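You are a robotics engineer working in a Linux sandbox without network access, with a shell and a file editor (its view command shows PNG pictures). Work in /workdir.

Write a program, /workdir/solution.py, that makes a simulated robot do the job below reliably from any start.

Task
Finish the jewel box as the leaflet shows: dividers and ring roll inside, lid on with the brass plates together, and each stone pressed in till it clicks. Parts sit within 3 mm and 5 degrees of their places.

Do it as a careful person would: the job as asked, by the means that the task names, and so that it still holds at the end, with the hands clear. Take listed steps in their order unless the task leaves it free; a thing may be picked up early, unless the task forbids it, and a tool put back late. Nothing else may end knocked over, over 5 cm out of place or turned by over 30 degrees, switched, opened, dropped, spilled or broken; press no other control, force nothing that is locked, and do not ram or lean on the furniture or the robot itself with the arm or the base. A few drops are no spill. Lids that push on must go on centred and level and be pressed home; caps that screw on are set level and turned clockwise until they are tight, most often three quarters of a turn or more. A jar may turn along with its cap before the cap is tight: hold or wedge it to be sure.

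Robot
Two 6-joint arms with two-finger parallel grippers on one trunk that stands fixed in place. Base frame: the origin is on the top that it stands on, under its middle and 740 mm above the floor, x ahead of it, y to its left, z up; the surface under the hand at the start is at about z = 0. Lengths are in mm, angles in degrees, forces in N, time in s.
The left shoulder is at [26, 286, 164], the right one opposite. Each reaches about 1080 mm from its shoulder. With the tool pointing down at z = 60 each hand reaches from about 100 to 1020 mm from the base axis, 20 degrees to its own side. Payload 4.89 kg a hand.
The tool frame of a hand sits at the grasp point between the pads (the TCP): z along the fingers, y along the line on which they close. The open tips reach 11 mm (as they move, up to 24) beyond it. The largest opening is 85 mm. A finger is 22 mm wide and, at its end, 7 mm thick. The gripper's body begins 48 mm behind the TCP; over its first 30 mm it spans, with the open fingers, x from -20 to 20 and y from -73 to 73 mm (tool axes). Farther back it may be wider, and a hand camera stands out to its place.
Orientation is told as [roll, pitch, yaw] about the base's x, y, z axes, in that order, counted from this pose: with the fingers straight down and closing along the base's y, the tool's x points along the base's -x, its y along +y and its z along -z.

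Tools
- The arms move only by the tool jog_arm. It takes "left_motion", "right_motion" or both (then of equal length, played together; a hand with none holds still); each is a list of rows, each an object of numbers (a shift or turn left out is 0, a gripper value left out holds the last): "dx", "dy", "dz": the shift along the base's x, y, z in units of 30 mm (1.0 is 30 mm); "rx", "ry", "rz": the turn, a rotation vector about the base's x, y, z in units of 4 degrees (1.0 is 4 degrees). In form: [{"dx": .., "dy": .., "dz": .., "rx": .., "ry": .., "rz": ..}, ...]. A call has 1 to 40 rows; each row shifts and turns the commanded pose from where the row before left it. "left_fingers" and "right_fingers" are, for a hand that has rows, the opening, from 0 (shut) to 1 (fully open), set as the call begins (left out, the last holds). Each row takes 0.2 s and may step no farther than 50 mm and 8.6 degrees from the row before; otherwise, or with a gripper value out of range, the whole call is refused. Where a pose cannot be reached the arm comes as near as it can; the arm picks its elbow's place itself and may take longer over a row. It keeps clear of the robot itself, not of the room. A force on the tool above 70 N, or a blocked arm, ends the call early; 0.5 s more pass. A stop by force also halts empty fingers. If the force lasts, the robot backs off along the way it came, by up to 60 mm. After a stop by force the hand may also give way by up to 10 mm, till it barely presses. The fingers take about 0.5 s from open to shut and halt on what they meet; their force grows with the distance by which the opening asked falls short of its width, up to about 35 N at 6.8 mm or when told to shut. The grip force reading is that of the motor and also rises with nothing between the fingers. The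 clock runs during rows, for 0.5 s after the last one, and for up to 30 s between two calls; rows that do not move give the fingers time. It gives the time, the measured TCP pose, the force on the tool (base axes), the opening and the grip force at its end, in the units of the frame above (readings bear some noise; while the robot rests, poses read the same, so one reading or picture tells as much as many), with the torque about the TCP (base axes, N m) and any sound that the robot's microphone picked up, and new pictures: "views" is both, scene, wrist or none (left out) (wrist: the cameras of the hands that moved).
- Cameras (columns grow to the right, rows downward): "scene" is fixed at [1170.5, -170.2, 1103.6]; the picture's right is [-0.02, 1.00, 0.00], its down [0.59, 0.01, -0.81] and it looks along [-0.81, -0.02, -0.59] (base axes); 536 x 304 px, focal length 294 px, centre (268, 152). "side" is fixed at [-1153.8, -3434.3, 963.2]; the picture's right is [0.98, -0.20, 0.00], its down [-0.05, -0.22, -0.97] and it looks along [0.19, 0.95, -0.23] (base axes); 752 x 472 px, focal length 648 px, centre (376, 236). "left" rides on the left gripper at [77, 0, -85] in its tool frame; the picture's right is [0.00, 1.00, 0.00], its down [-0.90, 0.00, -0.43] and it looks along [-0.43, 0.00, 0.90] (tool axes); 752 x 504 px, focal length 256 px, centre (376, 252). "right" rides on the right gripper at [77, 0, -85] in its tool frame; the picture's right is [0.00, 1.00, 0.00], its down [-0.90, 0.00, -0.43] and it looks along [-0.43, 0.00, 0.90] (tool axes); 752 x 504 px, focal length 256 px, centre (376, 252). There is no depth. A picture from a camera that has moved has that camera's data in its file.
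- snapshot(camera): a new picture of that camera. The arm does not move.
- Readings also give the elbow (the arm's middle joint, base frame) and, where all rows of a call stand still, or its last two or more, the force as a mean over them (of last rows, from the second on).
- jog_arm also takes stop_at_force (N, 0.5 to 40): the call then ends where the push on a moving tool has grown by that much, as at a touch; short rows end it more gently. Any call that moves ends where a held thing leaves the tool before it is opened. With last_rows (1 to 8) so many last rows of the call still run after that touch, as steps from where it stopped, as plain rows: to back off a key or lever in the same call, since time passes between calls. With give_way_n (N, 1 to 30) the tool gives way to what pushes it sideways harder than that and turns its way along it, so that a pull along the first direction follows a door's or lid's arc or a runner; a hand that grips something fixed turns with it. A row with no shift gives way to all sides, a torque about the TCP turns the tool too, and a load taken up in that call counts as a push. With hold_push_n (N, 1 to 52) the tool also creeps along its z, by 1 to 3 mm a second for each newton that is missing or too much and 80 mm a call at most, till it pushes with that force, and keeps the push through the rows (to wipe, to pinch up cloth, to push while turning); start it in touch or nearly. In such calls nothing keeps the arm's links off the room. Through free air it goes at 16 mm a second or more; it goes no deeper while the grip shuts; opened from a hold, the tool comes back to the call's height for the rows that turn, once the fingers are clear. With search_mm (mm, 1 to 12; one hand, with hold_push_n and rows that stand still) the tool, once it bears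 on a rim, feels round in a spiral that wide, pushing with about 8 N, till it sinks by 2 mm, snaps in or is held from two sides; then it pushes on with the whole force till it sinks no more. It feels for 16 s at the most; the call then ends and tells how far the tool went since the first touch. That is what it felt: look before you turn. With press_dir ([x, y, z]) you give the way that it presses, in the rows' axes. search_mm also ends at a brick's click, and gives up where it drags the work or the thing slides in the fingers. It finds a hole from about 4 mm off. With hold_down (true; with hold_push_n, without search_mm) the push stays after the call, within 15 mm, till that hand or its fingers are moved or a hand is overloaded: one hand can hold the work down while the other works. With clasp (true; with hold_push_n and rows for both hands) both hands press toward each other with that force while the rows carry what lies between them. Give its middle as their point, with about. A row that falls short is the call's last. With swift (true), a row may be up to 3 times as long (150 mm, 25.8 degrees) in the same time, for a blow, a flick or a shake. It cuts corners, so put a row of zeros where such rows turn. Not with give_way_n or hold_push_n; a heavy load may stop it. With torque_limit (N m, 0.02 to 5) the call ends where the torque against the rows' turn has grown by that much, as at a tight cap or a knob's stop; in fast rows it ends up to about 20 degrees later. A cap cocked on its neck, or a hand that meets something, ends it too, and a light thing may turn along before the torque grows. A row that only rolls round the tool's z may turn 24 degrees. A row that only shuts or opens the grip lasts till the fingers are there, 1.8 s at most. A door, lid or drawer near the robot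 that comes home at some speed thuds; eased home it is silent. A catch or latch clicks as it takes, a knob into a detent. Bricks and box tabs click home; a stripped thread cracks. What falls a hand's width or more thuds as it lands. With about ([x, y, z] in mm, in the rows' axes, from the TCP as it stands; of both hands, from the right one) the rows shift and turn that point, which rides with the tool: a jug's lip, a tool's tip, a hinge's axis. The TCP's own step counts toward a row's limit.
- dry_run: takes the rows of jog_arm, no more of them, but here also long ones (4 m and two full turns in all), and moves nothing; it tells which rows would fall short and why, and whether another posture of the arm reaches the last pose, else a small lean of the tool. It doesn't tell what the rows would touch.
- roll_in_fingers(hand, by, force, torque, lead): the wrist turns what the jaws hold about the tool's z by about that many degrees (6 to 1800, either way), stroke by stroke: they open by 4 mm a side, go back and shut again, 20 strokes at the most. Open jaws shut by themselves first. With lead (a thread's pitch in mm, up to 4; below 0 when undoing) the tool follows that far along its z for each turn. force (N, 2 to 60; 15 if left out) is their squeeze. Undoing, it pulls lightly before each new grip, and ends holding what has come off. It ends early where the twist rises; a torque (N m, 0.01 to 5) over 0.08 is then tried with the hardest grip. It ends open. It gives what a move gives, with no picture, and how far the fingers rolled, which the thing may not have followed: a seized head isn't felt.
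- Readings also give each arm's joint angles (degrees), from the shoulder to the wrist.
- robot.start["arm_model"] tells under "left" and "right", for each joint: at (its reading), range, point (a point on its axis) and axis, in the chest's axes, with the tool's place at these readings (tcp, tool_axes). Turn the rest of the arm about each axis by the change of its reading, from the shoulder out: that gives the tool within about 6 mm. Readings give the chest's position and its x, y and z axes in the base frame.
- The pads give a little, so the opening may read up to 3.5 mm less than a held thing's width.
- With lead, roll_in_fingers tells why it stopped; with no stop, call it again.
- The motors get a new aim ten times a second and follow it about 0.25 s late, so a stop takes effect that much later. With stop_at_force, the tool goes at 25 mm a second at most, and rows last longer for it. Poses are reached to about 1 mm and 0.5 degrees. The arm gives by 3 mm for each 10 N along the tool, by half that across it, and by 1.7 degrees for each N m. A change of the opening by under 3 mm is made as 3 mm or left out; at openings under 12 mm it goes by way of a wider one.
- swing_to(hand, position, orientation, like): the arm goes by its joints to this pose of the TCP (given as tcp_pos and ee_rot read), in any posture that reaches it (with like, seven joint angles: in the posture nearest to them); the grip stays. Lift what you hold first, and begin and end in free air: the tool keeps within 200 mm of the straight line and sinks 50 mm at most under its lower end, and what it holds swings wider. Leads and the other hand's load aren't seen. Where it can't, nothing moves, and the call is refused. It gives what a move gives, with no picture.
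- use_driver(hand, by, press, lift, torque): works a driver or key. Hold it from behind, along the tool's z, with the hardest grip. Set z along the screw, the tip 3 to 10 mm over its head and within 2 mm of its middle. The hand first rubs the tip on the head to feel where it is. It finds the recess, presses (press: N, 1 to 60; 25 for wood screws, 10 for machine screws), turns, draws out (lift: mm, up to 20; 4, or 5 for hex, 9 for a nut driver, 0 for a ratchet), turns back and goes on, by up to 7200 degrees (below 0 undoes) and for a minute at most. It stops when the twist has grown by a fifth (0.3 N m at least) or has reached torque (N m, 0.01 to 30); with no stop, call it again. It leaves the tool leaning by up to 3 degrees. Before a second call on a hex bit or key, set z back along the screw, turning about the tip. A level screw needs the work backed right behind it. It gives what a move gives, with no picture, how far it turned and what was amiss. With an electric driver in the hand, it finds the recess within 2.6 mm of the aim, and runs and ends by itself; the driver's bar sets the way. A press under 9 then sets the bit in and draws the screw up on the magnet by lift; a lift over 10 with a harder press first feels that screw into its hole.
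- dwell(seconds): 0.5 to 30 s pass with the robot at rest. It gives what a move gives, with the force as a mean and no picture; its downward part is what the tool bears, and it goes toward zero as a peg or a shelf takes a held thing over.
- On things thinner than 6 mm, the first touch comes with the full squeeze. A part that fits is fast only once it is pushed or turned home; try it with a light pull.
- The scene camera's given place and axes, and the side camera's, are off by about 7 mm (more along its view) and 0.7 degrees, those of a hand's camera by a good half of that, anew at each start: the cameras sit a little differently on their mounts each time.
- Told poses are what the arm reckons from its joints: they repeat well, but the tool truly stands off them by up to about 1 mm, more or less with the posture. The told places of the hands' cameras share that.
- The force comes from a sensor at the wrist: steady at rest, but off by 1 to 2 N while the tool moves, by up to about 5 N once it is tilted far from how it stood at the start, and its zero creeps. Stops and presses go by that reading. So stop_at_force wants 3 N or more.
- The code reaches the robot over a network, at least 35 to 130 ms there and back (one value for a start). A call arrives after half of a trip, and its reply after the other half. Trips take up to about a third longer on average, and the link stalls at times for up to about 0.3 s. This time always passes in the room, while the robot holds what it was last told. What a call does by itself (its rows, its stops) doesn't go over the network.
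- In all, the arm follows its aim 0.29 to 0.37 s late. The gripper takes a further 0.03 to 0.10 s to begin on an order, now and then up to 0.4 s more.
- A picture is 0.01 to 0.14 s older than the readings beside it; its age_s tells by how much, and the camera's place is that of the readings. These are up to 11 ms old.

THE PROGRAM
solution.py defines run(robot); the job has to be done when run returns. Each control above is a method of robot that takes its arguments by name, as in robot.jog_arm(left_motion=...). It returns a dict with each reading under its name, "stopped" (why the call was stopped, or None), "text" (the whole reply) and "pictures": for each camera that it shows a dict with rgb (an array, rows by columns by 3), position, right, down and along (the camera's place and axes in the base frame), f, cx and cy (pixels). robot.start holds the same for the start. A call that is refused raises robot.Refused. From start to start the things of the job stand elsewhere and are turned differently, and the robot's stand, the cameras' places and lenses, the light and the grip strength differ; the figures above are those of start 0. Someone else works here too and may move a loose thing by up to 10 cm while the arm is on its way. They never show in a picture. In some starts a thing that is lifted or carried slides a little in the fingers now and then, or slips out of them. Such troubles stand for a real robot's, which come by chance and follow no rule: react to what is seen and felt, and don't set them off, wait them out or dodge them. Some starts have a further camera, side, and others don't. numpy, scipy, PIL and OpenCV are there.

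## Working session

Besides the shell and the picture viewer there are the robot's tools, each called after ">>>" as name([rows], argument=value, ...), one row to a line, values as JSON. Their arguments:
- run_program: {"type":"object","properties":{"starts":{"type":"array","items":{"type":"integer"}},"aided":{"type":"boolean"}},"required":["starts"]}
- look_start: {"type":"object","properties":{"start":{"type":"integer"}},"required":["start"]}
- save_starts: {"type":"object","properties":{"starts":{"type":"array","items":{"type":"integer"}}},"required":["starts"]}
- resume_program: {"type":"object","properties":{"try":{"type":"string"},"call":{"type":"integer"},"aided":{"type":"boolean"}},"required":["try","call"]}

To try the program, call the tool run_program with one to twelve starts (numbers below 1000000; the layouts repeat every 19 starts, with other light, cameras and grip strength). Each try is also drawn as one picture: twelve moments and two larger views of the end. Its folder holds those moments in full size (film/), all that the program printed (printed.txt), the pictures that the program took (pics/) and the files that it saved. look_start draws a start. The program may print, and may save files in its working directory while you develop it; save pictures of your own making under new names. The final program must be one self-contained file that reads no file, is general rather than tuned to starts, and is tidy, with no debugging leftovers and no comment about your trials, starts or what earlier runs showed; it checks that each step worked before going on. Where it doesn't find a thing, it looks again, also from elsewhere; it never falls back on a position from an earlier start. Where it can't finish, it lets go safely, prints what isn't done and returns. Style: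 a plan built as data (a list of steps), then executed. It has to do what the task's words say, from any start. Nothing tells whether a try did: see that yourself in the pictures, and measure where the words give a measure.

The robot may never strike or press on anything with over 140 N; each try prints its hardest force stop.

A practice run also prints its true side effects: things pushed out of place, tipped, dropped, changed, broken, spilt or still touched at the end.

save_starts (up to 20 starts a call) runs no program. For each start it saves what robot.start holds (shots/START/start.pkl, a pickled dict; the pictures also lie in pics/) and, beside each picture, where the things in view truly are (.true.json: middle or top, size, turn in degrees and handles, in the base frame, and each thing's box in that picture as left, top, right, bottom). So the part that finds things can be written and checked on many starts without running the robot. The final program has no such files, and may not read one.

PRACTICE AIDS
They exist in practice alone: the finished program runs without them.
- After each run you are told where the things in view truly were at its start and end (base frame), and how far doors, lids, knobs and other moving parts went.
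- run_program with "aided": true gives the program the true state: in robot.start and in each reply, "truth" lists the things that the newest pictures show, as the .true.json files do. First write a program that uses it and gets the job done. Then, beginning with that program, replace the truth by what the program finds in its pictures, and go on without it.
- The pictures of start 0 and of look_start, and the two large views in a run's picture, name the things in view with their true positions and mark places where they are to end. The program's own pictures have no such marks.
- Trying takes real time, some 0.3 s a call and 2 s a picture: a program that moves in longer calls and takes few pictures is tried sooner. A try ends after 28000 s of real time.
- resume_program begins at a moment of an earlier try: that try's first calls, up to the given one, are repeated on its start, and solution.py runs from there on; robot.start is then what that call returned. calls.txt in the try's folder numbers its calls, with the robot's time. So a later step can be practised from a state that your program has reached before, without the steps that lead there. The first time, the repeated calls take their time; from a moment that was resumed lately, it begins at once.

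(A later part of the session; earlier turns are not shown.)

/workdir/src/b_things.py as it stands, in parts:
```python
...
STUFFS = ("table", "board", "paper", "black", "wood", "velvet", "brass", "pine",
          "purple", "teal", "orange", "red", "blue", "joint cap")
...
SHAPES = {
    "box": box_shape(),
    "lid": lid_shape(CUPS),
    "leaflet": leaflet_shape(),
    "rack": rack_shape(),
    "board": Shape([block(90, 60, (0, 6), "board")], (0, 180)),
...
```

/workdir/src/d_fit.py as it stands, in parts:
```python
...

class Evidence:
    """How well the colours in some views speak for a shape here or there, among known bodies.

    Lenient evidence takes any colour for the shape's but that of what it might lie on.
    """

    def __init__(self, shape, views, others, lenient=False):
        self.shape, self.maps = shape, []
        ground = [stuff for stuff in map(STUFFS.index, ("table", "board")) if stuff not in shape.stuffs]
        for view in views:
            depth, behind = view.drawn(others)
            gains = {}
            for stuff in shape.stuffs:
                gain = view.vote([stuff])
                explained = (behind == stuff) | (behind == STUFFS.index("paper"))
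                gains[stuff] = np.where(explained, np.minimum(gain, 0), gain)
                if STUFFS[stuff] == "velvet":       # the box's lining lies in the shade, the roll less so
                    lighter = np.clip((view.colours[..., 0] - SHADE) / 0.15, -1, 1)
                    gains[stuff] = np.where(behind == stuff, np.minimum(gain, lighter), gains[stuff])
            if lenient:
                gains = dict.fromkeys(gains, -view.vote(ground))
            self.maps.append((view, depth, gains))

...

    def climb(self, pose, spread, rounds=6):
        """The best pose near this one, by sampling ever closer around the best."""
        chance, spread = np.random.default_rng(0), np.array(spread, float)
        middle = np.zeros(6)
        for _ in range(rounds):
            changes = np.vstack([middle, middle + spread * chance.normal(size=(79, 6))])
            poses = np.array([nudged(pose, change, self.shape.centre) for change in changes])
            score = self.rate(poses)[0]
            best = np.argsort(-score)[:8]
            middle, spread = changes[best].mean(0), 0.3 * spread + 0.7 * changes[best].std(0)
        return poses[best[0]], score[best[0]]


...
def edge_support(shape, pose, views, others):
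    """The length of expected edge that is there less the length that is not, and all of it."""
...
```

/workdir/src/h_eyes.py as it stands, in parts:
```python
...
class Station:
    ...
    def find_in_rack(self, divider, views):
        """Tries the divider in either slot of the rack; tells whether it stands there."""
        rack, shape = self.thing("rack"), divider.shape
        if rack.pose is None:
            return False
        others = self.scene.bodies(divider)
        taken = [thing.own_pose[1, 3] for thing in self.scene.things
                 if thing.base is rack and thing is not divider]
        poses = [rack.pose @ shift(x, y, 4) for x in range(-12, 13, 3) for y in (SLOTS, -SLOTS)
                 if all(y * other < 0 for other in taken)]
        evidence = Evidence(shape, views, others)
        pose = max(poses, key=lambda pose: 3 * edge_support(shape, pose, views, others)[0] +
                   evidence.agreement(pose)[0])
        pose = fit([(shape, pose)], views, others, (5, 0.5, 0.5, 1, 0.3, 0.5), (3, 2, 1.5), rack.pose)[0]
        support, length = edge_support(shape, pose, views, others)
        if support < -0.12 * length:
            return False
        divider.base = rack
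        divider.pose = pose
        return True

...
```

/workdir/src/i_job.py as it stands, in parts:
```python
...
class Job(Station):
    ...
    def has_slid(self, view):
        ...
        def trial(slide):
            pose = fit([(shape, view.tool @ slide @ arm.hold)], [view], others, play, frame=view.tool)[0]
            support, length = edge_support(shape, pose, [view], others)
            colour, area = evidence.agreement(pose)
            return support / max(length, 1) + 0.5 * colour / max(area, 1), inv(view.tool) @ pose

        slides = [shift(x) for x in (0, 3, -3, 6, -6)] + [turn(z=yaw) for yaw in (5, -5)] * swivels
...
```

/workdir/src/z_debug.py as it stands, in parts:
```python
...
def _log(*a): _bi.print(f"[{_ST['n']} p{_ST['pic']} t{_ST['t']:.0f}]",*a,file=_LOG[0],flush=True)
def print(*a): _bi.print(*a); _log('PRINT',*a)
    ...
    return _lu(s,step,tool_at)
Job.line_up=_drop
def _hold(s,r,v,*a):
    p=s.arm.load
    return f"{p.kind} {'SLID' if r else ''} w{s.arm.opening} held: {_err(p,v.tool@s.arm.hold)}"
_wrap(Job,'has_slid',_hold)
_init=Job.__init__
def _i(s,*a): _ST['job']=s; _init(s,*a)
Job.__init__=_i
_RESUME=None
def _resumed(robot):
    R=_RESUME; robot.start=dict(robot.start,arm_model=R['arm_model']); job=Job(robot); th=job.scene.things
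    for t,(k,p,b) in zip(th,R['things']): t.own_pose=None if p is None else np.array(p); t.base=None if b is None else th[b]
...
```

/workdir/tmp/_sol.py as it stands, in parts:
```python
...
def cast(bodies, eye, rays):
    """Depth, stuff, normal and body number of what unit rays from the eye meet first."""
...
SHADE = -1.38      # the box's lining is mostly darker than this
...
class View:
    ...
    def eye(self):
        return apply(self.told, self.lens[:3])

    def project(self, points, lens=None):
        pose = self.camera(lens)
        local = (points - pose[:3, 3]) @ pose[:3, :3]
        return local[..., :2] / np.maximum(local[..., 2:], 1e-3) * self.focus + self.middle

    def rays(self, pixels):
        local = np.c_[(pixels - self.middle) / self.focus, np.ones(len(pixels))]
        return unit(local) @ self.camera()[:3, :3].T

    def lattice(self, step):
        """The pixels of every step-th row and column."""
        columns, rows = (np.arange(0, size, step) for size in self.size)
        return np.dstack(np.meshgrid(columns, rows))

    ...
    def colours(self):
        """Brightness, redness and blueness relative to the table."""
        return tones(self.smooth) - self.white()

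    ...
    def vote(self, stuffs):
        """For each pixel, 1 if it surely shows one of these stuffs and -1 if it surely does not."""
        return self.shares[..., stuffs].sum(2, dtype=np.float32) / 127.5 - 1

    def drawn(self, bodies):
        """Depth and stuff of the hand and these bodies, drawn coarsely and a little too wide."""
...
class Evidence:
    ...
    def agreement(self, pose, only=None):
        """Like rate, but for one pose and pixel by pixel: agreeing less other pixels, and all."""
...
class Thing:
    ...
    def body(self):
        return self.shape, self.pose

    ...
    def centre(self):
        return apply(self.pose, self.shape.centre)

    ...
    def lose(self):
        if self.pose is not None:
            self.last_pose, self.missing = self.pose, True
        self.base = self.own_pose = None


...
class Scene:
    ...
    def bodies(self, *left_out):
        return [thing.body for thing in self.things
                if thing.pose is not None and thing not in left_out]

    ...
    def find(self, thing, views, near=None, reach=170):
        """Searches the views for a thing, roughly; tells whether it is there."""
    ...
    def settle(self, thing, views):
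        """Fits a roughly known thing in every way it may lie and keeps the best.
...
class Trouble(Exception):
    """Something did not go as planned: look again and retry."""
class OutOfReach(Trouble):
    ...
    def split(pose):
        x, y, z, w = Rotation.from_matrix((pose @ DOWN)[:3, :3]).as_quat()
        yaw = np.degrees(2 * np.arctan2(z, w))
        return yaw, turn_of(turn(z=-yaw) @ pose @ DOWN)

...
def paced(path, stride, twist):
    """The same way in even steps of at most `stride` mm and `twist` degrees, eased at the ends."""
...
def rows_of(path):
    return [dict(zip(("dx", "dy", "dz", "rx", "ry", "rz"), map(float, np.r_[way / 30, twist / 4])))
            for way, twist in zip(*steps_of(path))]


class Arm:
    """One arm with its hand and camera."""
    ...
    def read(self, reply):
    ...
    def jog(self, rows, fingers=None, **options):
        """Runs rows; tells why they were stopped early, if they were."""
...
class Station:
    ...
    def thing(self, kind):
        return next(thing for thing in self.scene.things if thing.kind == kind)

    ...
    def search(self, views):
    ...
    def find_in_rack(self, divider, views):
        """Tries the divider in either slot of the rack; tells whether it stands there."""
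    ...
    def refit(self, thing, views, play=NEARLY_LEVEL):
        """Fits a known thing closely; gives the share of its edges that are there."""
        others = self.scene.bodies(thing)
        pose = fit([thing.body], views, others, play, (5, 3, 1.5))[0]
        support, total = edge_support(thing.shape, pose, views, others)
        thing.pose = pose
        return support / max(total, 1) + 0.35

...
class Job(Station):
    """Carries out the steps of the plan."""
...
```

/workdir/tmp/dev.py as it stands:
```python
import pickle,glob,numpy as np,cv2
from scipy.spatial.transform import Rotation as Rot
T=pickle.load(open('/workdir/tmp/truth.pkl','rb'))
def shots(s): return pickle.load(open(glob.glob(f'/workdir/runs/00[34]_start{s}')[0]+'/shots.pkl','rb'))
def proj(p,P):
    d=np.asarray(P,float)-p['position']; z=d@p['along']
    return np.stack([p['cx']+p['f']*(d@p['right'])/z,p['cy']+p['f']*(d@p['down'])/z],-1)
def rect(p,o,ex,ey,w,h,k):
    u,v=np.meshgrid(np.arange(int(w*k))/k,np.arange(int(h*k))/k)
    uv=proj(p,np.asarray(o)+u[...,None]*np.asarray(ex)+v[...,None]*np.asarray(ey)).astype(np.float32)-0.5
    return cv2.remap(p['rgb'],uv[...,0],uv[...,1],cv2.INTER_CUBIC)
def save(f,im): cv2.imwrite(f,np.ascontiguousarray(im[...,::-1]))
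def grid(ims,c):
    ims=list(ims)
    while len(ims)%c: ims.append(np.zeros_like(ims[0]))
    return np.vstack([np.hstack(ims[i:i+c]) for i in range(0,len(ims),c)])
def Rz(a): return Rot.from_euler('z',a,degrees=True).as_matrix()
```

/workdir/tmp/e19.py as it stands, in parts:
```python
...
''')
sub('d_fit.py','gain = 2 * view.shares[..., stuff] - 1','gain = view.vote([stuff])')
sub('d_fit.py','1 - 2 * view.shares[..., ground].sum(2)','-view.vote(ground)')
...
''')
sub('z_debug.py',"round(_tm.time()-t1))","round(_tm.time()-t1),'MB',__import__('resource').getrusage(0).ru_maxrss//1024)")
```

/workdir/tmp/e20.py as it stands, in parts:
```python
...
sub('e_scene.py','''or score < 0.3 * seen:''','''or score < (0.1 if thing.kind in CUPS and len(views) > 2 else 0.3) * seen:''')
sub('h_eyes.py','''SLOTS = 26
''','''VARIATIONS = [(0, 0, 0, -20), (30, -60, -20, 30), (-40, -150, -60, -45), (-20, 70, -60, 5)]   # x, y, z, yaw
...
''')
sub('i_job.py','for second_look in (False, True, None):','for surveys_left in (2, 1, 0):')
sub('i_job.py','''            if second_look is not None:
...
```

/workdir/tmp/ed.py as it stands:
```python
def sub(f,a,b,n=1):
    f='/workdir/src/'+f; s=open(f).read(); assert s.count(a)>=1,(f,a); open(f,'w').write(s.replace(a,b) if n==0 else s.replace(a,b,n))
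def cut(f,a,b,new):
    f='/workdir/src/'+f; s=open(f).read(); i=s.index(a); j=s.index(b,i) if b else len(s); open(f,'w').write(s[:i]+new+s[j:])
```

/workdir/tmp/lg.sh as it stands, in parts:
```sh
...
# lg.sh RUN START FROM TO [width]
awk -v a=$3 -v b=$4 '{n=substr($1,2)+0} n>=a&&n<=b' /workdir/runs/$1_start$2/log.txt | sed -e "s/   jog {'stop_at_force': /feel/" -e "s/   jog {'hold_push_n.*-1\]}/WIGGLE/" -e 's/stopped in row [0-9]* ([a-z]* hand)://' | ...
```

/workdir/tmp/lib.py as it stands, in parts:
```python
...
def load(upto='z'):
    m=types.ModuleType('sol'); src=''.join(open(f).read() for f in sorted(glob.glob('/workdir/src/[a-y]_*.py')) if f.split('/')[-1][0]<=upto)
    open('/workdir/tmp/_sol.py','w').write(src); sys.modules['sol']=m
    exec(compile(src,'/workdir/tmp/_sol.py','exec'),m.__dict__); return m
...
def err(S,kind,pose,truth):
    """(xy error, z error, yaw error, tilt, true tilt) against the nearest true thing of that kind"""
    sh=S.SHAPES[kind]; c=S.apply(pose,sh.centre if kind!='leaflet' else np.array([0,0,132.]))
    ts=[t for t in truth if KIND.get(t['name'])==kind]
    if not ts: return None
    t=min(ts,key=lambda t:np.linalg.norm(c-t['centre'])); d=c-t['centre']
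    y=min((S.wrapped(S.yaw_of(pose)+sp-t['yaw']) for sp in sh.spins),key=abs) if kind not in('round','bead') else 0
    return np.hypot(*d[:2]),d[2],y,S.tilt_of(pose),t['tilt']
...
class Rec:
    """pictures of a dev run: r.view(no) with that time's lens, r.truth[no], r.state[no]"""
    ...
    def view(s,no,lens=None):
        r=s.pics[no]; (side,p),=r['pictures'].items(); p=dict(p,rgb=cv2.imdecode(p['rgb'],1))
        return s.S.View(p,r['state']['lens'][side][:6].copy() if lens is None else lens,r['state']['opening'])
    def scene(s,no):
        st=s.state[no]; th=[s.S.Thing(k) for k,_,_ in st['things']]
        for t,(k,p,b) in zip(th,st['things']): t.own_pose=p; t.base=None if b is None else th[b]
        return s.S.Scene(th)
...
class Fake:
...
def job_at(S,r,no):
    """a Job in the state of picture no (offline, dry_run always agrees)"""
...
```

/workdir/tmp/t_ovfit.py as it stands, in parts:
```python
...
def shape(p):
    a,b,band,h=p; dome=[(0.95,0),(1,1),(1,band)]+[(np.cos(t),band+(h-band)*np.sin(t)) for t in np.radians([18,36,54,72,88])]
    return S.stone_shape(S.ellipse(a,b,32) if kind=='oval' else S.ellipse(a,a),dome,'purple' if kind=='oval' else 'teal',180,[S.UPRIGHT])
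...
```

View /workdir/runs/027_start314/film.png

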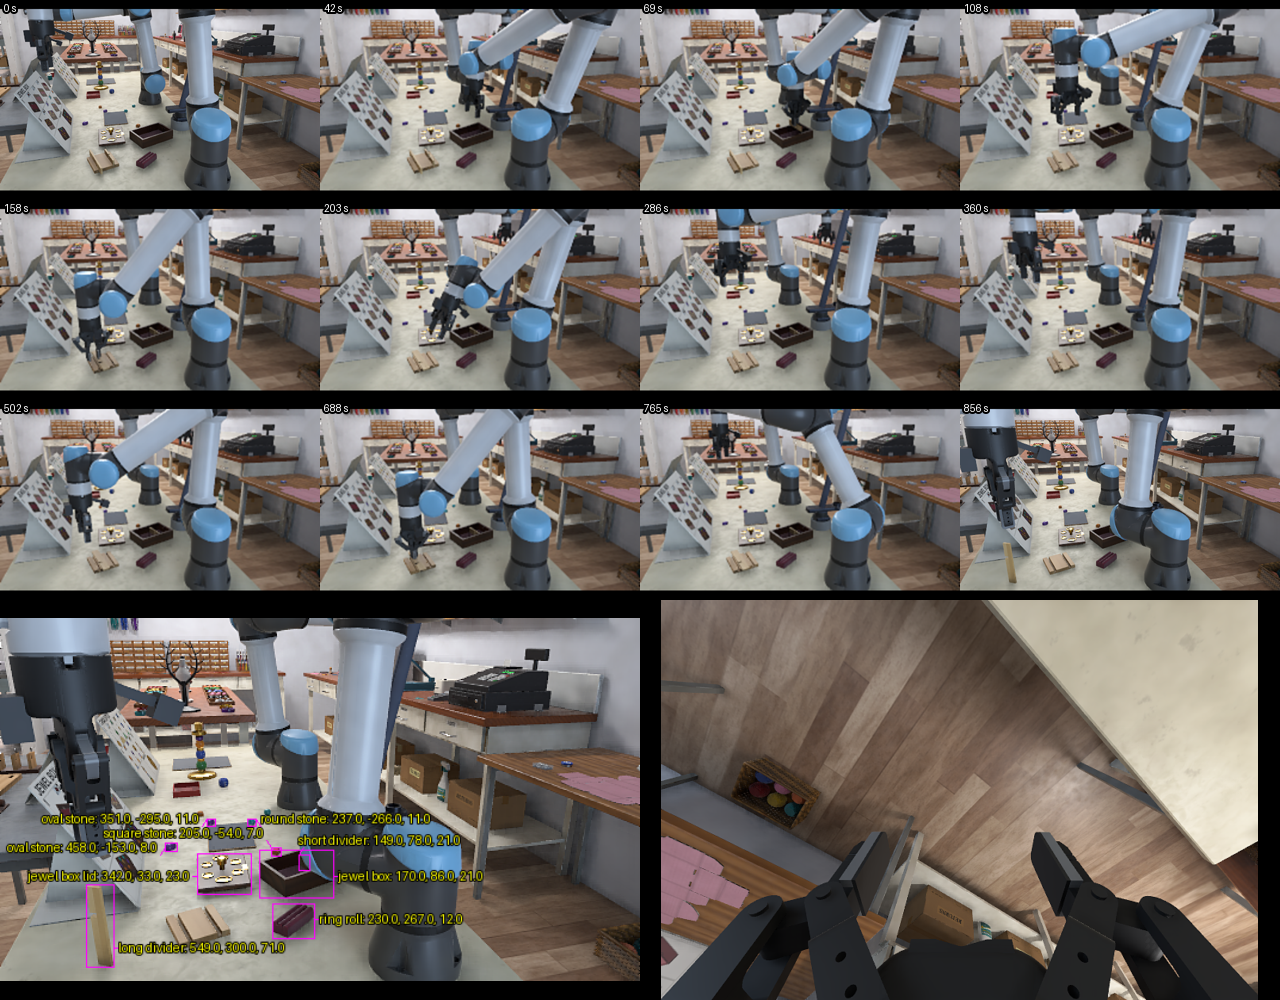

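```bash
cd /workdir/tmp; cat > t_v.py <<'EOF'
from lib import *
S=load(); r=Rec(S,(27,314)); ims=[]
for n in (16,17,18,23,24,25,26,27):
    v=r.view(n); u=v.project(np.array([390,228,12.])).astype(int); u=np.clip(u,100,v.size-100)
    ims.append(cv2.resize(v.rgb[u[1]-100:u[1]+100,u[0]-100:u[0]+100],None,fx=2,fy=2,interpolation=cv2.INTER_CUBIC))
    print(n,[ (t['centre'],t['yaw'],t['tilt']) for t in r.truth[n] if t['name']=='long divider'],v.eye.round())
cv2.imwrite('a.png',np.vstack([np.hstack(ims[:4]),np.hstack(ims[4:])])[...,::-1])
EOF
OMP_NUM_THREADS=1 python t_v.py; grep -v "^$" ../runs/027_start314/log.txt | sed -e "s/   jog {'stop_at_force': /feel/" | cut -c1-180 | tail -32; grep -B12 -A6 "missed the lid" ../runs/027_start311/log.txt | cut -c1-170
```

```text
16 [([396.0, 226.0, 15.0], -74.0, 90)] [365. 206. 277.]
17 [([396.0, 226.0, 15.0], -74.0, 90)] [298. 275. 261.]
18 [([396.0, 226.0, 15.0], -74.0, 90)] [415. 130. 262.]
23 [([396.0, 226.0, 15.0], -74.0, 90)] [414. 245. 208.]
24 [([396.0, 226.0, 15.0], -74.0, 90)] [282. 189. 145.]
25 [([396.0, 226.0, 15.0], -74.0, 90)] [553. 266. 146.]
26 [([396.0, 226.0, 15.0], -74.0, 90)] [550. 272. 148.]
27 [([396.0, 226.0, 15.0], -74.0, 90)] [398. 294. 169.]
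[601 p176 t743] find long divider v2 False None
[614 p180 t757] find bead v4 False None
[614 p180 t757] find_in_rack long divider v4 False None
[614 p180 t757] find long divider v4 False None
[614 p180 t757] PRINT long divider: the long divider or the box is not to be seen
[627 p184 t770] find bead v4 False None
[627 p184 t770] find_in_rack long divider v4 True [414.8, 233.6, 16.4] y103.4 T0.2 ERR [16.8, 7.6, 1.4] y177.4 trueT90
[630 p185 t774] refit rack 0.68 [390.9, 228.4, 6.0] y105.3 T0.0 ERR [0.9, 0.4, 0.0] y0.3 trueT0
[630 p185 t774] find_in_rack long divider v1 True [417.2, 232.1, 16.5] y105.3 T0.3 ERR [19.2, 6.1, 1.5] y179.3 trueT90
[633 p186 t776] refit rack 0.69 [390.7, 228.4, 6.0] y105.3 T0.0 ERR [0.7, 0.4, 0.0] y0.3 trueT0
[633 p186 t776] find_in_rack long divider v2 True [417.2, 232.0, 17.0] y105.3 T0.5 ERR [19.2, 6.0, 2.0] y179.3 trueT90
[636 p187 t782] refit rack 0.74 [390.7, 228.4, 6.0] y105.3 T0.0 ERR [0.7, 0.4, -0.0] y0.3 trueT0
[636 p187 t782] find_in_rack long divider v3 True [417.2, 231.9, 17.0] y105.3 T0.5 ERR [19.2, 5.9, 2.0] y179.3 trueT90
[639 p188 t784] refit rack 0.77 [390.7, 228.4, 6.0] y105.3 T0.0 ERR [0.7, 0.4, 0.0] y0.3 trueT0
[639 p188 t784] find_in_rack long divider v4 True [415.8, 236.9, 17.1] y105.2 T0.5 ERR [17.8, 10.9, 2.1] y179.2 trueT90
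[641 p188 t784] choose_move long divider left cost 14 final True open 24 tooltilt 1
[643 p189 t793] refit long divider 0.42 [415.9, 237.0, 17.1] y105.3 T0.5 ERR [17.9, 11.0, 2.1] y179.3 trueT90
[645 p189 t798] feel8} [412.1, 252.0, 42.1] F [-0.4, 0.8, 0.6] w 24.3   
[652 p189 t808] PRINT long divider: the fingers missed the long divider
[655 p190 t810] find long divider v1 False None
[658 p191 t813] find long divider v2 True [429.1, 182.5, 83.6] y-70.2 T90.0 ERR [19.1, -46.5, 68.6] y3.8 trueT90
[661 p192 t817] settle long divider v1 [  0.27 386.12] [428.4, 185.3, 78.4] y-122.3 T78.6 ERR [18.4, -43.7, 63.4] y-48.3 trueT90
[664 p193 t820] settle long divider v2 [ 0.24 30.82] [410.7, 229.3, 15.4] y-74.1 T91.5 ERR [0.7, 0.3, 0.4] y-0.1 trueT90
[667 p194 t825] settle long divider v3 [  0.21 324.33] [411.0, 229.0, 15.1] y-74.1 T90.0 ERR [1.0, -0.0, 0.1] y-0.1 trueT90
[669 p194 t825] choose_move long divider left cost 435 final False open 43 tooltilt 45
[671 p195 t833] refit long divider 0.81 [411.0, 229.3, 15.3] y-74.2 T90.0 ERR [1.0, 0.3, 0.3] y-0.2 trueT90
[672 p195 t836] feel8} [407.1, 244.3, 39.5] F [0.0, 1.0, -0.8] w 42.9   
[677 p195 t849] feel4} [537.7, 279.3, 86.7] F [0.0, -0.6, 0.0] w 24.8 stopped in row 18 (left hand): TOUCH  
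[679 p195 t852] set_down tooltilt 45
[679 p195 t852] perform long divider False ==========
[681 p195 t856] PRINT Not done: long divider, ring roll, lid, oval, oval, round, round, square, square
[681 p195 t856] END cpu 95 wall 687 MB 352
[87 p20 t137]    jog {'stop_at_force': 8} [259.1, 227.5, 33.6] F [0.1, 0.5, 0.6] w 54.0   
[92 p21 t145] has_slid ring roll  w36.0 held: [221.0, -0.8, 68.5] y-175.6 T0.1 ERR [1.0, 0.2, 0.5] y-0.6 trueT0
[92 p21 t145] refit box 0.78 [195.6, -28.9, 21.0] y4.4 T0.0 ERR [0.6, 0.1, -0.0] y0.4 trueT0
[96 p21 t152]    jog {'stop_at_force': 5} [220.2, -1.2, 66.7] F [-0.2, 0.2, 0.3] w 36.0   
[101 p22 t157] refit box 0.77 [195.7, -28.9, 20.9] y4.4 T0.0 ERR [0.7, 0.1, -0.1] y0.4 trueT0
[101 p22 t157] refit ring roll 0.89 [220.0, -1.2, 20.6] y-175.7 T0.2 ERR [-0.0, -0.2, 0.6] y0.3 trueT0
[101 p22 t157] sits ring roll True [0.8 0.2]
[101 p22 t157] perform ring roll True ==========
[104 p23 t160] settle lid v1 [   0.82 3439.9 ] [416.6, -270.1, 23.0] y-81.2 T0.0 ERR [-0.4, -0.1, -0.0] y-0.2 trueT0
[106 p23 t160] choose_move lid left cost 4 final True open 38 tooltilt 0
[108 p24 t165] refit lid 0.78 [416.6, -270.1, 23.0] y-81.3 T0.1 ERR [-0.4, -0.1, -0.0] y-0.3 trueT0
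[109 p24 t169]    jog {'stop_at_force': 8} [416.6, -269.7, 50.5] F [-0.4, 0.2, 0.1] w 38.4   
[113 p24 t175] PRINT lid: the fingers missed the lid
[116 p25 t177] find lid v1 True [452.8, -354.1, 23.0] y-81.5 T0.0 ERR [-0.2, -0.1, 0.0] y0.5 trueT0
[119 p26 t180] settle lid v1 [   0.81 3222.11] [452.7, -354.0, 23.0] y-81.6 T0.0 ERR [-0.3, 0.0, -0.0] y0.4 trueT0
[121 p26 t180] choose_move lid left cost 4 final True open 38 tooltilt 0
[123 p27 t183] refit lid 0.78 [452.7, -354.0, 23.0] y-81.6 T0.0 ERR [-0.3, 0.0, -0.0] y0.4 trueT0
[127 p27 t191]    jog {'stop_at_force': 8} [453.1, -353.9, 50.9] F [-0.7, 0.6, 0.6] w 38.0   
[136 p28 t204] has_slid lid  w20.4 held: [230.6, -45.1, 90.3] y4.1 T0.2 ERR [-0.4, -0.1, 1.3] y0.1 trueT1
```

View /workdir/tmp/a.png

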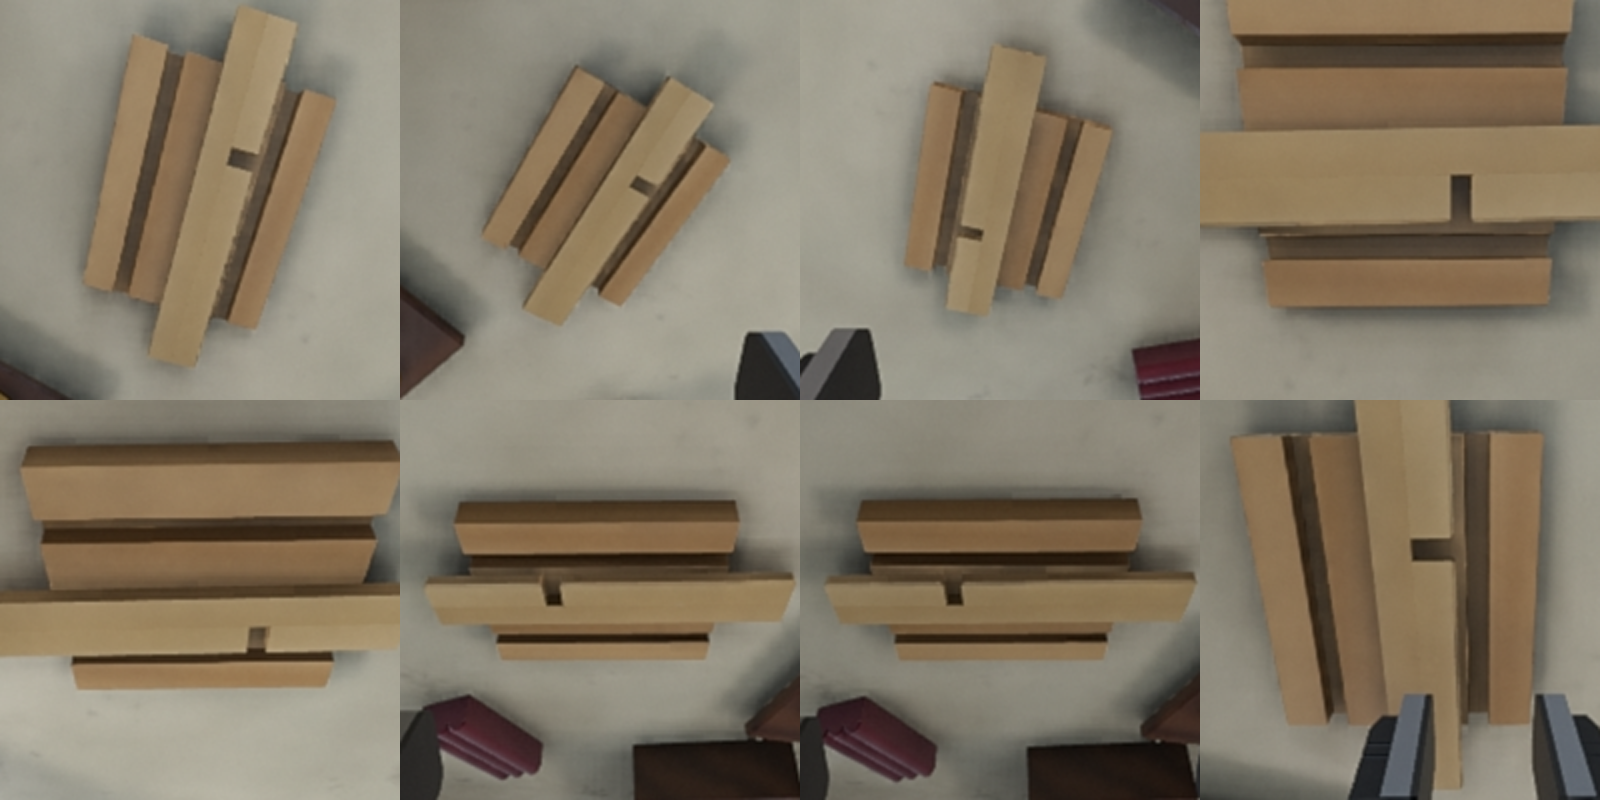

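```bash
cd /workdir/tmp; cat > t_pine.py <<'EOF'
from lib import *
import os
S=load()
runs=sorted(os.path.basename(d) for d in glob.glob('/workdir/runs/0*_start*') if os.path.exists(d+'/rec.pkl') and os.path.basename(d)[:3] in('017','018','026','027'))
P=[]
for name in runs:
    r=Rec(S,(int(name[:3]),int(name.split('start')[1])))
    for n in (9,14):
        if n not in r.pics: continue
        v=r.view(n); sc=r.scene(n); th=[t for t in sc.things if t.kind in('rack','long divider','short divider') and t.pose is not None and (t.kind=='rack' or (t.base and t.base.kind=='rack'))]
        if len(th)<2: continue
        px=v.lattice(2); d,st,nr,num=S.cast([t.body for t in th]+[v.hand],v.eye,v.rays(px.reshape(-1,2).astype(float)))
        col=v.colours[::2,::2]; num=num.reshape(px.shape[:2]); top=(nr[:,2]>.9).reshape(num.shape); out=[]
        for m in (num==0,(num>0)&(num<len(th))):
            for f in (top,~top):
                k=cv2.erode(np.uint8(m&f),np.ones((3,3)))>0
                if k.sum()<8: out.append('      -      '*2); continue
                c=col[k]; h=c[:,1]+0.5*c[:,2]; P.append(((m is not None and (num[k]>0).all()),c[::max(1,len(c)//60)]))
                out.append('%5.2f %5.2f %5.2f h%5.2f±%.2f'%(*np.median(c,0),np.median(h),h.std()))
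        print(name[4:],n,' | '.join(out))
pickle.dump(P,open('pine.pkl','wb'))
im=np.full((600,900,3),255,np.uint8)
for d,c in P:
    for b,rr,bl in c: cv2.circle(im,(int(-bl*1200+60),int(560-rr*1200)),1,(0,140,0) if d else (0,0,255),-1)
cv2.imwrite('a.png',im)
EOF
OMP_NUM_THREADS=1 python t_pine.py | awk 'NR%3==0' | head -30
```

```text
start13 9 -0.41  0.18 -0.20 h 0.08±0.01 |       -            -       | -0.17  0.13 -0.20 h 0.03±0.01 | -0.48  0.15 -0.22 h 0.04±0.01
start14 14 -0.15  0.18 -0.21 h 0.07±0.01 | -1.00  0.26 -0.34 h 0.09±0.02 | -0.12  0.13 -0.19 h 0.03±0.01 | -0.84  0.26 -0.38 h 0.07±0.02
start16 9 -0.36  0.18 -0.17 h 0.09±0.02 |       -            -       | -0.15  0.14 -0.19 h 0.04±0.01 | -0.74  0.18 -0.25 h 0.05±0.02
start17 14 -0.28  0.17 -0.22 h 0.07±0.02 | -0.78  0.23 -0.32 h 0.07±0.01 | -0.13  0.12 -0.18 h 0.03±0.01 | -0.63  0.21 -0.32 h 0.05±0.01
start11 9 -0.37  0.17 -0.17 h 0.09±0.02 |       -            -       | -0.22  0.14 -0.19 h 0.04±0.01 | -0.77  0.17 -0.23 h 0.06±0.03
start14 14 -0.15  0.18 -0.21 h 0.07±0.01 | -0.96  0.26 -0.34 h 0.09±0.02 | -0.13  0.12 -0.19 h 0.03±0.01 | -0.84  0.26 -0.39 h 0.07±0.01
start300 9 -0.23  0.16 -0.16 h 0.08±0.01 |       -            -       | -0.05  0.11 -0.16 h 0.03±0.01 | -0.73  0.24 -0.34 h 0.07±0.02
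start302 14 -0.27  0.18 -0.19 h 0.08±0.01 | -0.89  0.25 -0.35 h 0.08±0.01 | -0.13  0.11 -0.16 h 0.04±0.01 | -0.72  0.23 -0.35 h 0.06±0.02
start304 9 -0.37  0.18 -0.19 h 0.08±0.01 |       -            -       | -0.17  0.13 -0.19 h 0.04±0.01 | -0.55  0.15 -0.24 h 0.03±0.01
start305 14 -0.30  0.20 -0.22 h 0.09±0.02 | -0.84  0.26 -0.36 h 0.08±0.02 | -0.19  0.13 -0.19 h 0.04±0.01 | -0.66  0.23 -0.34 h 0.06±0.02
start307 9 -0.32  0.17 -0.20 h 0.07±0.01 |       -            -       | -0.11  0.12 -0.20 h 0.02±0.01 | -0.88  0.18 -0.24 h 0.06±0.01
start308 14 -0.21  0.16 -0.20 h 0.06±0.01 | -1.08  0.21 -0.30 h 0.08±0.03 | -0.14  0.12 -0.18 h 0.03±0.01 | -0.97  0.25 -0.36 h 0.07±0.03
start310 9 -0.35  0.17 -0.17 h 0.09±0.01 |       -            -       | -0.16  0.13 -0.19 h 0.04±0.01 | -0.99  0.25 -0.31 h 0.08±0.02
start311 14 -0.26  0.17 -0.23 h 0.06±0.01 | -0.62  0.19 -0.27 h 0.06±0.02 | -0.15  0.12 -0.20 h 0.02±0.00 | -0.60  0.18 -0.27 h 0.04±0.02
start313 9 -0.30  0.16 -0.16 h 0.08±0.02 |       -            -       | -0.15  0.12 -0.17 h 0.03±0.01 | -0.68  0.17 -0.25 h 0.04±0.02
start314 14 -0.27  0.18 -0.22 h 0.07±0.01 | -0.79  0.21 -0.27 h 0.08±0.02 | -0.17  0.13 -0.21 h 0.03±0.01 | -0.74  0.22 -0.33 h 0.06±0.03
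```

View /workdir/tmp/a.png

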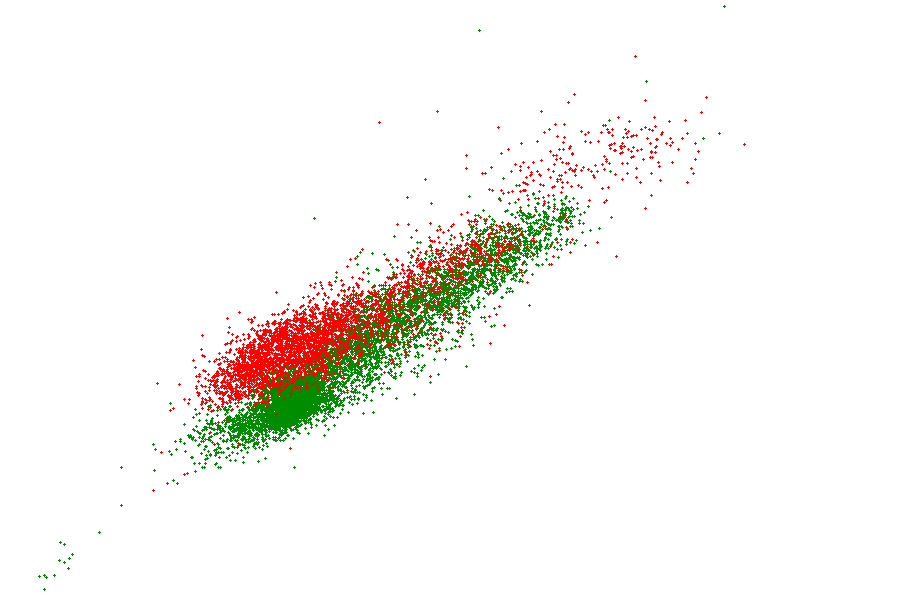

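```bash
cd /workdir/tmp; cat > e25.py <<'EOF'
from ed import *
cut('d_fit.py','        for view in views:\n            depth, behind','            if lenient:','''        holders = [body for body in others if body[0] in (SHAPES["box"], SHAPES["rack"])]
        for view in views:
            depth, behind = view.drawn(others)
            gains = {}
            for stuff in shape.stuffs:
                gain = view.vote([stuff])
                explained = (behind == stuff) | (behind == STUFFS.index("paper"))
                gains[stuff] = np.where(explained, np.minimum(gain, 0), gain)
                if STUFFS[stuff] in ("velvet", "pine") and (behind == stuff).any():
                    holder = (behind == stuff) & (view.drawn(holders)[0] <= depth)
                    gains[stuff][holder] = np.minimum(gain[holder], stands_out(stuff, view.colours[holder]))
''')
sub('d_fit.py','''class Evidence:''','''def stands_out(stuff, colours):
    """How surely pixels of the box's lining or of the rack show a part of like stuff (-1 to 1)."""
    brightness, redness, blueness = colours.T
    if STUFFS[stuff] == "velvet":       # the lining lies in the shade, the roll less so
        return np.clip((brightness - SHADE) / 0.15, -1, 1)
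    lit, pink = np.clip((brightness + 0.8) / 0.3, 0, 1), redness + blueness / 2
    usual = np.percentile(pink[lit > 0.5], 65) if (lit > 0.5).any() else 0
    return lit * np.clip((usual - 0.024 - pink) / 0.012, -1, 1)     # the rack is pinker than a divider


class Evidence:''')
EOF
python e25.py; cat > t_onrack.py <<'EOF'
from lib import *
S=load(); r=Rec(S,(27,314)); kind='long divider'; ims=[]
for seq in ((16,),(17,),(18,),(16,17),(19,20,21,22),(28,),(29,),(30,),(33,34,35,36),(190,),(190,191)):
    j=job_at(S,r,seq[0]); vs=[r.view(n) for n in seq]; p=j.thing(kind); p.base=p.own_pose=None; p.taken_from.append(0); t0=time.process_time()
    ok=j.scene.find(p,vs,*((np.array([373,197,100.]),190) if len(seq)<3 else ()))
    print(seq,ok,ok and np.round(err(S,kind,p.pose,r.truth[seq[0]] or r.truth[16]) or err(S,kind,p.pose,r.truth[16])).tolist(),end=' ')
    if ok: print(np.round(j.scene.settle(p,vs),2),np.round(err(S,kind,p.pose,r.truth[seq[0]]) or err(S,kind,p.pose,r.truth[16])).tolist(),end=' ')
    print(f'{time.process_time()-t0:.1f}s')
    g=S.Evidence(p.shape,vs[:1],j.scene.bodies(p)).maps[0][2][7]; v=vs[0]; u=np.clip(v.project(np.array([390,228,12.])).astype(int),100,v.size-100)
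    ims.append(np.uint8(127+127*g[u[1]-100:u[1]+100,u[0]-100:u[0]+100]))
cv2.imwrite('a.png',np.vstack([np.hstack(ims[:5]),np.hstack(ims[5:10])]))
EOF
OMP_NUM_THREADS=1 python t_onrack.py; cat t_rack.py; cat t_rack2.py
```

```text
(16,) True [1.0, 0.0, -0.0, 90.0, 90.0] [  0.83 256.87] [1.0, 0.0, 0.0, 90.0, 90.0] 1.5s
(17,) True [2.0, 0.0, -1.0, 90.0, 90.0] [  0.74 134.65] [1.0, 0.0, 0.0, 90.0, 90.0] 1.2s
(18,) True [1.0, 0.0, -0.0, 90.0, 90.0] [  0.82 102.33] [1.0, -1.0, 0.0, 89.0, 90.0] 1.3s
(16, 17) True [1.0, 0.0, -0.0, 90.0, 90.0] [  0.79 386.1 ] [1.0, 0.0, 0.0, 90.0, 90.0] 1.9s
(19, 20, 21, 22) True [1.0, 0.0, 0.0, 90.0, 90.0] [  0.61 239.57] [1.0, 1.0, 0.0, 89.0, 90.0] 3.6s
(28,) True [2.0, 0.0, -0.0, 90.0, 90.0] [  0.81 257.49] [1.0, 0.0, -0.0, 90.0, 90.0] 1.1s
(29,) True [2.0, 0.0, -0.0, 90.0, 90.0] [  0.78 135.57] [1.0, -1.0, -0.0, 88.0, 90.0] 1.2s
(30,) True [2.0, 0.0, 0.0, 90.0, 90.0] [  0.84 118.41] [1.0, 0.0, 0.0, 90.0, 90.0] 1.1s
(33, 34, 35, 36) True [2.0, 0.0, -0.0, 90.0, 90.0] [  0.63 306.74] [1.0, 0.0, -0.0, 90.0, 90.0] 3.1s
(190,) True [1.0, 0.0, -0.0, 90.0, 90.0] [  0.72 201.29] [1.0, 0.0, -0.0, 90.0, 90.0] 1.0s
(190, 191) True [1.0, 0.0, -0.0, 90.0, 90.0] [  0.73 317.12] [1.0, 0.0, -0.0, 90.0, 90.0] 1.7s
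from lib import *
import os,re
S=load()
runs=sorted(os.path.basename(d) for d in glob.glob('/workdir/runs/0*_start*') if os.path.exists(d+'/rec.pkl') and os.path.basename(d)[:3]>='015')
for name in runs[int(sys.argv[1])::2]:
    log=open(f'/workdir/runs/{name}/log.txt').read(); r=Rec(S,(int(name[:3]),int(name.split('start')[1]))); out=[]
    for no,nv in sorted({(int(a),int(b)) for a,b in re.findall(r' p(\d+) t\d+\] find_in_rack \w+ divider v([12])',log)}):
        if not r.truth[no]: continue
        j=job_at(S,r,no); vs=[r.view(n) for n in range(no-nv+1,no+1)]; rack=j.thing('rack'); j.refit(rack,vs); ds=j.scene.riders(rack)
        for d in ds: d.lose()
        for d in ds:
            ok=j.find_in_rack(d,vs); e=err(S,d.kind,d.pose,r.truth[no]) if ok else None
            out.append(f"p{no}{d.kind[0]}:"+('none' if not ok else '?' if e is None else f'{e[0]:.1f}'+'F'*int(abs(e[2])>90)))
    print(name,*out,flush=True)
from lib import *
import os,re
S=load()
runs=sorted(os.path.basename(d) for d in glob.glob('/workdir/runs/0*_start*') if os.path.exists(d+'/rec.pkl') and os.path.basename(d)[:3]>='015')
for name in runs[int(sys.argv[1])::2]:
    log=open(f'/workdir/runs/{name}/log.txt').read(); r=Rec(S,(int(name[:3]),int(name.split('start')[1]))); out=[]
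    for no,nv in sorted({(int(a),int(b)) for a,b in re.findall(r' p(\d+) t\d+\] find_in_rack \w+ divider v([2])',log)}):
        if not r.truth[no]: continue
        j=job_at(S,r,no); vs=[r.view(n) for n in range(no-nv+1,no+1)]; rack=j.thing('rack'); j.refit(rack,vs); ds=j.scene.riders(rack)
        for d in ds: d.lose()
        for d in ds:
            ok=j.find_in_rack(d,vs); f=3*np.sign(S.apply(S.inv(d.pose),vs[-1].eye)[1]); pt=np.array([list(S.product((x-2,x,x+2),[f],(10,11.5))) for x in (-22,22)]); out.append(S.sample(vs[-1].colours,vs[-1].project(S.apply(d.pose,pt)))[...,0].mean(1).round(2)); out.append(j.find_notch(d,vs[-1])); e=err(S,d.kind,d.pose,r.truth[no]) if ok else None
            out.append(f"p{no}{d.kind[0]}:"+('none' if not ok else '?' if e is None else f'{e[0]:.1f}'+'F'*int(abs(e[2])>90)))
    print(name,*out,flush=True)
```

View /workdir/tmp/a.png

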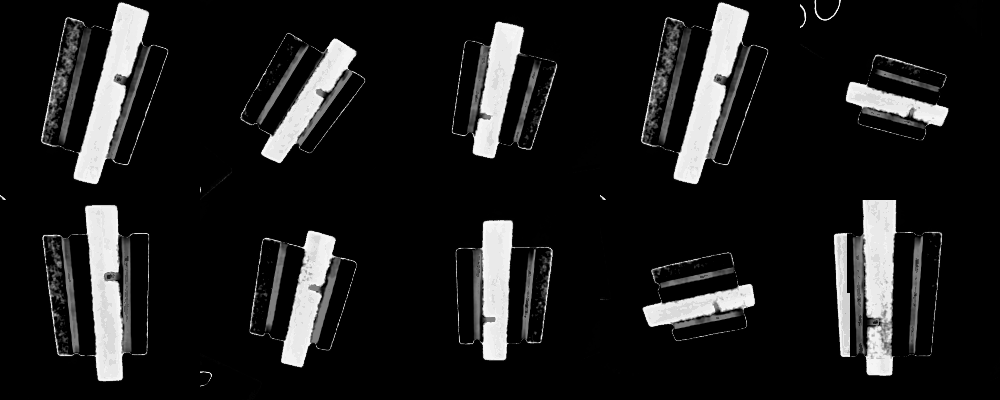

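```bash
cd /workdir/tmp; cat > t_slot.py <<'EOF'
from lib import *
import os,re
S=load()
runs=sorted(os.path.basename(d) for d in glob.glob('/workdir/runs/0*_start*') if os.path.exists(d+'/rec.pkl') and os.path.basename(d)[:3] in('017','018','026','027'))
R=[]
def test(j,d,vs):
    d.base=d.own_pose=None; last=[]
    es=S.edge_support
    def spy(*a): r=es(*a); last[:]=[r,a]; return r
    S.edge_support=spy; ok=j.find_in_rack(d,vs); S.edge_support=es
    (s,l),(sh,pose,_,others)=last; c,a=S.Evidence(sh,vs,others).agreement(pose)
    return ok,round(s/max(l,1),2),round(c/max(a,1),2)
for name in runs[int(sys.argv[1])::2]:
    log=open(f'/workdir/runs/{name}/log.txt').read(); r=Rec(S,(int(name[:3]),int(name.split('start')[1])))
    for tag,lens in (('raw',np.zeros(6)),('cal',r.state[9]['lens']['left'].copy())):
        j=S.Job(Fake(r.start)); vs=[r.view(n,lens) for n in range(1,5)]; j.scene.things=[t for t in j.scene.things if t.kind not in S.CUPS and t.kind not in('ring roll','tray','bead')]; j.search(vs)
        if j.thing('rack').pose is None: continue
        ds=[j.thing('long divider'),j.thing('short divider')]
        for d in ds: d.base=d.own_pose=None
        for d in ds: R.append((tag,name,d.kind,True,*test(j,d,vs)))
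    for no,nv in sorted({(int(a),int(b)) for a,b in re.findall(r' p(\d+) t\d+\] find_in_rack \w+ divider v(\d)',log)}):
        if not r.truth[no] or no<9: continue
        j=job_at(S,r,no); vs=[r.view(n) for n in range(no-nv+1,no+1)]; rack=j.thing('rack')
        if rack.pose is None or len({id(v.lens) for v in vs})<1: continue
        j.refit(rack,vs); ds=[j.thing('long divider'),j.thing('short divider')]
        for d in ds: d.base=d.own_pose=None
        for d in ds:
            tr=[t for t in r.truth[no] if t['name']==d.kind]; there=bool(tr) and tr[0]['tilt']<5 and np.linalg.norm(tr[0]['centre']-rack.centre)<35
            R.append(('close',name+f'p{no}v{nv}',d.kind,there,*test(j,d,vs)))
            if not there: d.base=d.own_pose=None
pickle.dump(R,open(f'slot{sys.argv[1]}.pkl','wb'))
EOF
cat > t_slot2.py <<'EOF'
import pickle,numpy as np
R=sum((pickle.load(open(f'slot{k}.pkl','rb')) for k in (0,1)),[])
for tag in ('raw','cal','close'):
  for kind in ('long divider','short divider'):
    for there in (True,False):
        x=np.array([r[4:] for r in R if r[0]==tag and r[2]==kind and r[3]==there],float)
        if len(x): print(tag,kind,there,len(x),'accepted',int(x[:,0].sum()),*[f'{n} {np.percentile(c,[0,5,50,95,100]).round(2)}' for n,c in (('edge',x[:,1]),('col',x[:,2]),('sum',x[:,1]+x[:,2]/2))])
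EOF
export OMP_NUM_THREADS=1; (timeout 570 python t_slot.py 0 & timeout 570 python t_slot.py 1; wait); python t_slot2.py
```

```text
raw long divider True 25 accepted 25 edge [0.01 0.01 0.17 0.41 0.46] col [-0.1  -0.05  0.18  0.65  0.69] sum [-0.04  0.07  0.27  0.65  0.75]
raw short divider True 25 accepted 25 edge [-0.01  0.    0.18  0.31  0.37] col [-0.21 -0.16  0.04  0.53  0.56] sum [-0.06  0.    0.18  0.54  0.6 ]
cal long divider True 25 accepted 25 edge [0.27 0.38 0.45 0.5  0.51] col [0.   0.1  0.33 0.68 0.69] sum [0.27 0.44 0.62 0.77 0.78]
cal short divider True 25 accepted 25 edge [0.33 0.36 0.42 0.49 0.5 ] col [-0.08 -0.07  0.22  0.53  0.56] sum [0.34 0.36 0.52 0.66 0.7 ]
close long divider True 75 accepted 75 edge [0.38 0.43 0.53 0.58 0.59] col [0.3  0.42 0.6  0.88 0.91] sum [0.64 0.67 0.8  1.02 1.03]
close long divider False 62 accepted 44 edge [-0.2  -0.2  -0.06  0.11  0.19] col [-0.73 -0.72 -0.59 -0.24  0.01] sum [-0.52 -0.5  -0.34 -0.12 -0.02]
close short divider True 25 accepted 25 edge [0.49 0.52 0.56 0.59 0.61] col [0.66 0.67 0.82 0.88 0.9 ] sum [0.87 0.9  0.95 1.03 1.04]
close short divider False 112 accepted 104 edge [-0.16 -0.12  0.    0.24  0.35] col [-0.7  -0.64 -0.44 -0.12  0.16] sum [-0.41 -0.37 -0.21  0.09  0.12]
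```

```bash
cd /workdir/tmp; cat > e26.py <<'EOF'
from ed import *
sub('h_eyes.py','''        support, length = edge_support(shape, pose, views, others)
        if support < -0.12 * length:
            return False
''','''        if evidence.likeness(pose) < 0.18:
            return False
''')
sub('d_fit.py','''    def climb(self''','''    def likeness(self, pose):
        """One mark for both the edges and the colours at a pose: over 0.3 is fair, 1 very good."""
        support, length = edge_support(self.shape, pose, self.views, self.others)
        colour, area = self.agreement(pose)
        return support / max(length, 1) + 0.5 * colour / max(area, 1)

    def climb(self''')
sub('d_fit.py','self.shape, self.maps = shape, []','self.shape, self.views, self.others, self.maps = shape, views, others, []')
sub('i_job.py','''            support, length = edge_support(shape, pose, [view], others)
            colour, area = evidence.agreement(pose)
            return support / max(length, 1) + 0.5 * colour / max(area, 1), inv(view.tool) @ pose
''','''            return evidence.likeness(pose), inv(view.tool) @ pose
''')
sub('z_debug.py','''Job.line_up=_drop
''','''Job.line_up=_drop
_SLIP={'short divider':.35,'long divider':.35,'ring roll':1,'lid':1,'oval':1,'round':1,'square':1}; _fo=Arm.follow
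def _slip(s,path,*a,**k):
    p=s.load
    if p and p.kind in _SLIP and p.kind not in _DONE and len(path)>3:
        _DONE.add(p.kind); b=_ST['job'].thing('box').pose; g=_RNG[0]=_RNG[0] or np.random.default_rng(int(abs(b[0,3]*7+b[1,3]))//20+_ST['n'])
        rows=rows_of(paced(np.array(path),26,6)); k=int(g.uniform(0,_SLIP[p.kind])*len(rows)); s.jog(rows[:k]); _log('SABOTAGE',p.kind,p.centre.round(),k,len(rows))
        s.load=None; s.jog(rows[k:k+3]+[{'dx':0.0}],s.opening+12); p.lose(); raise Trouble('dropped on purpose')
    return _fo(s,path,*a,**k)
Arm.follow=_slip
''')
EOF
python e26.py; cd ..; ./build.sh; cd tmp; export OMP_NUM_THREADS=1; (timeout 570 python t_rack.py 0 > o1.txt & timeout 570 python t_rack.py 1 > o2.txt; wait); cat o1.txt o2.txt | grep -E "none|:[2-9]\.|:[0-9][0-9]" | cut -c1-220
```

```text
2130 ../solution.py
027_start314 p9l:0.8F p9s:0.6 p13l:1.0F p14l:0.9F p23l:none p24l:none p37l:none p38l:none p46l:none p47l:none p55l:none p56l:none p66l:none p67l:none p75l:none p76l:none p84l:none p85l:none p99l:none p100l:none p108l:non
026_start300 p9l:0.6F p9s:2.1 p13l:0.5F p14l:0.6F
```

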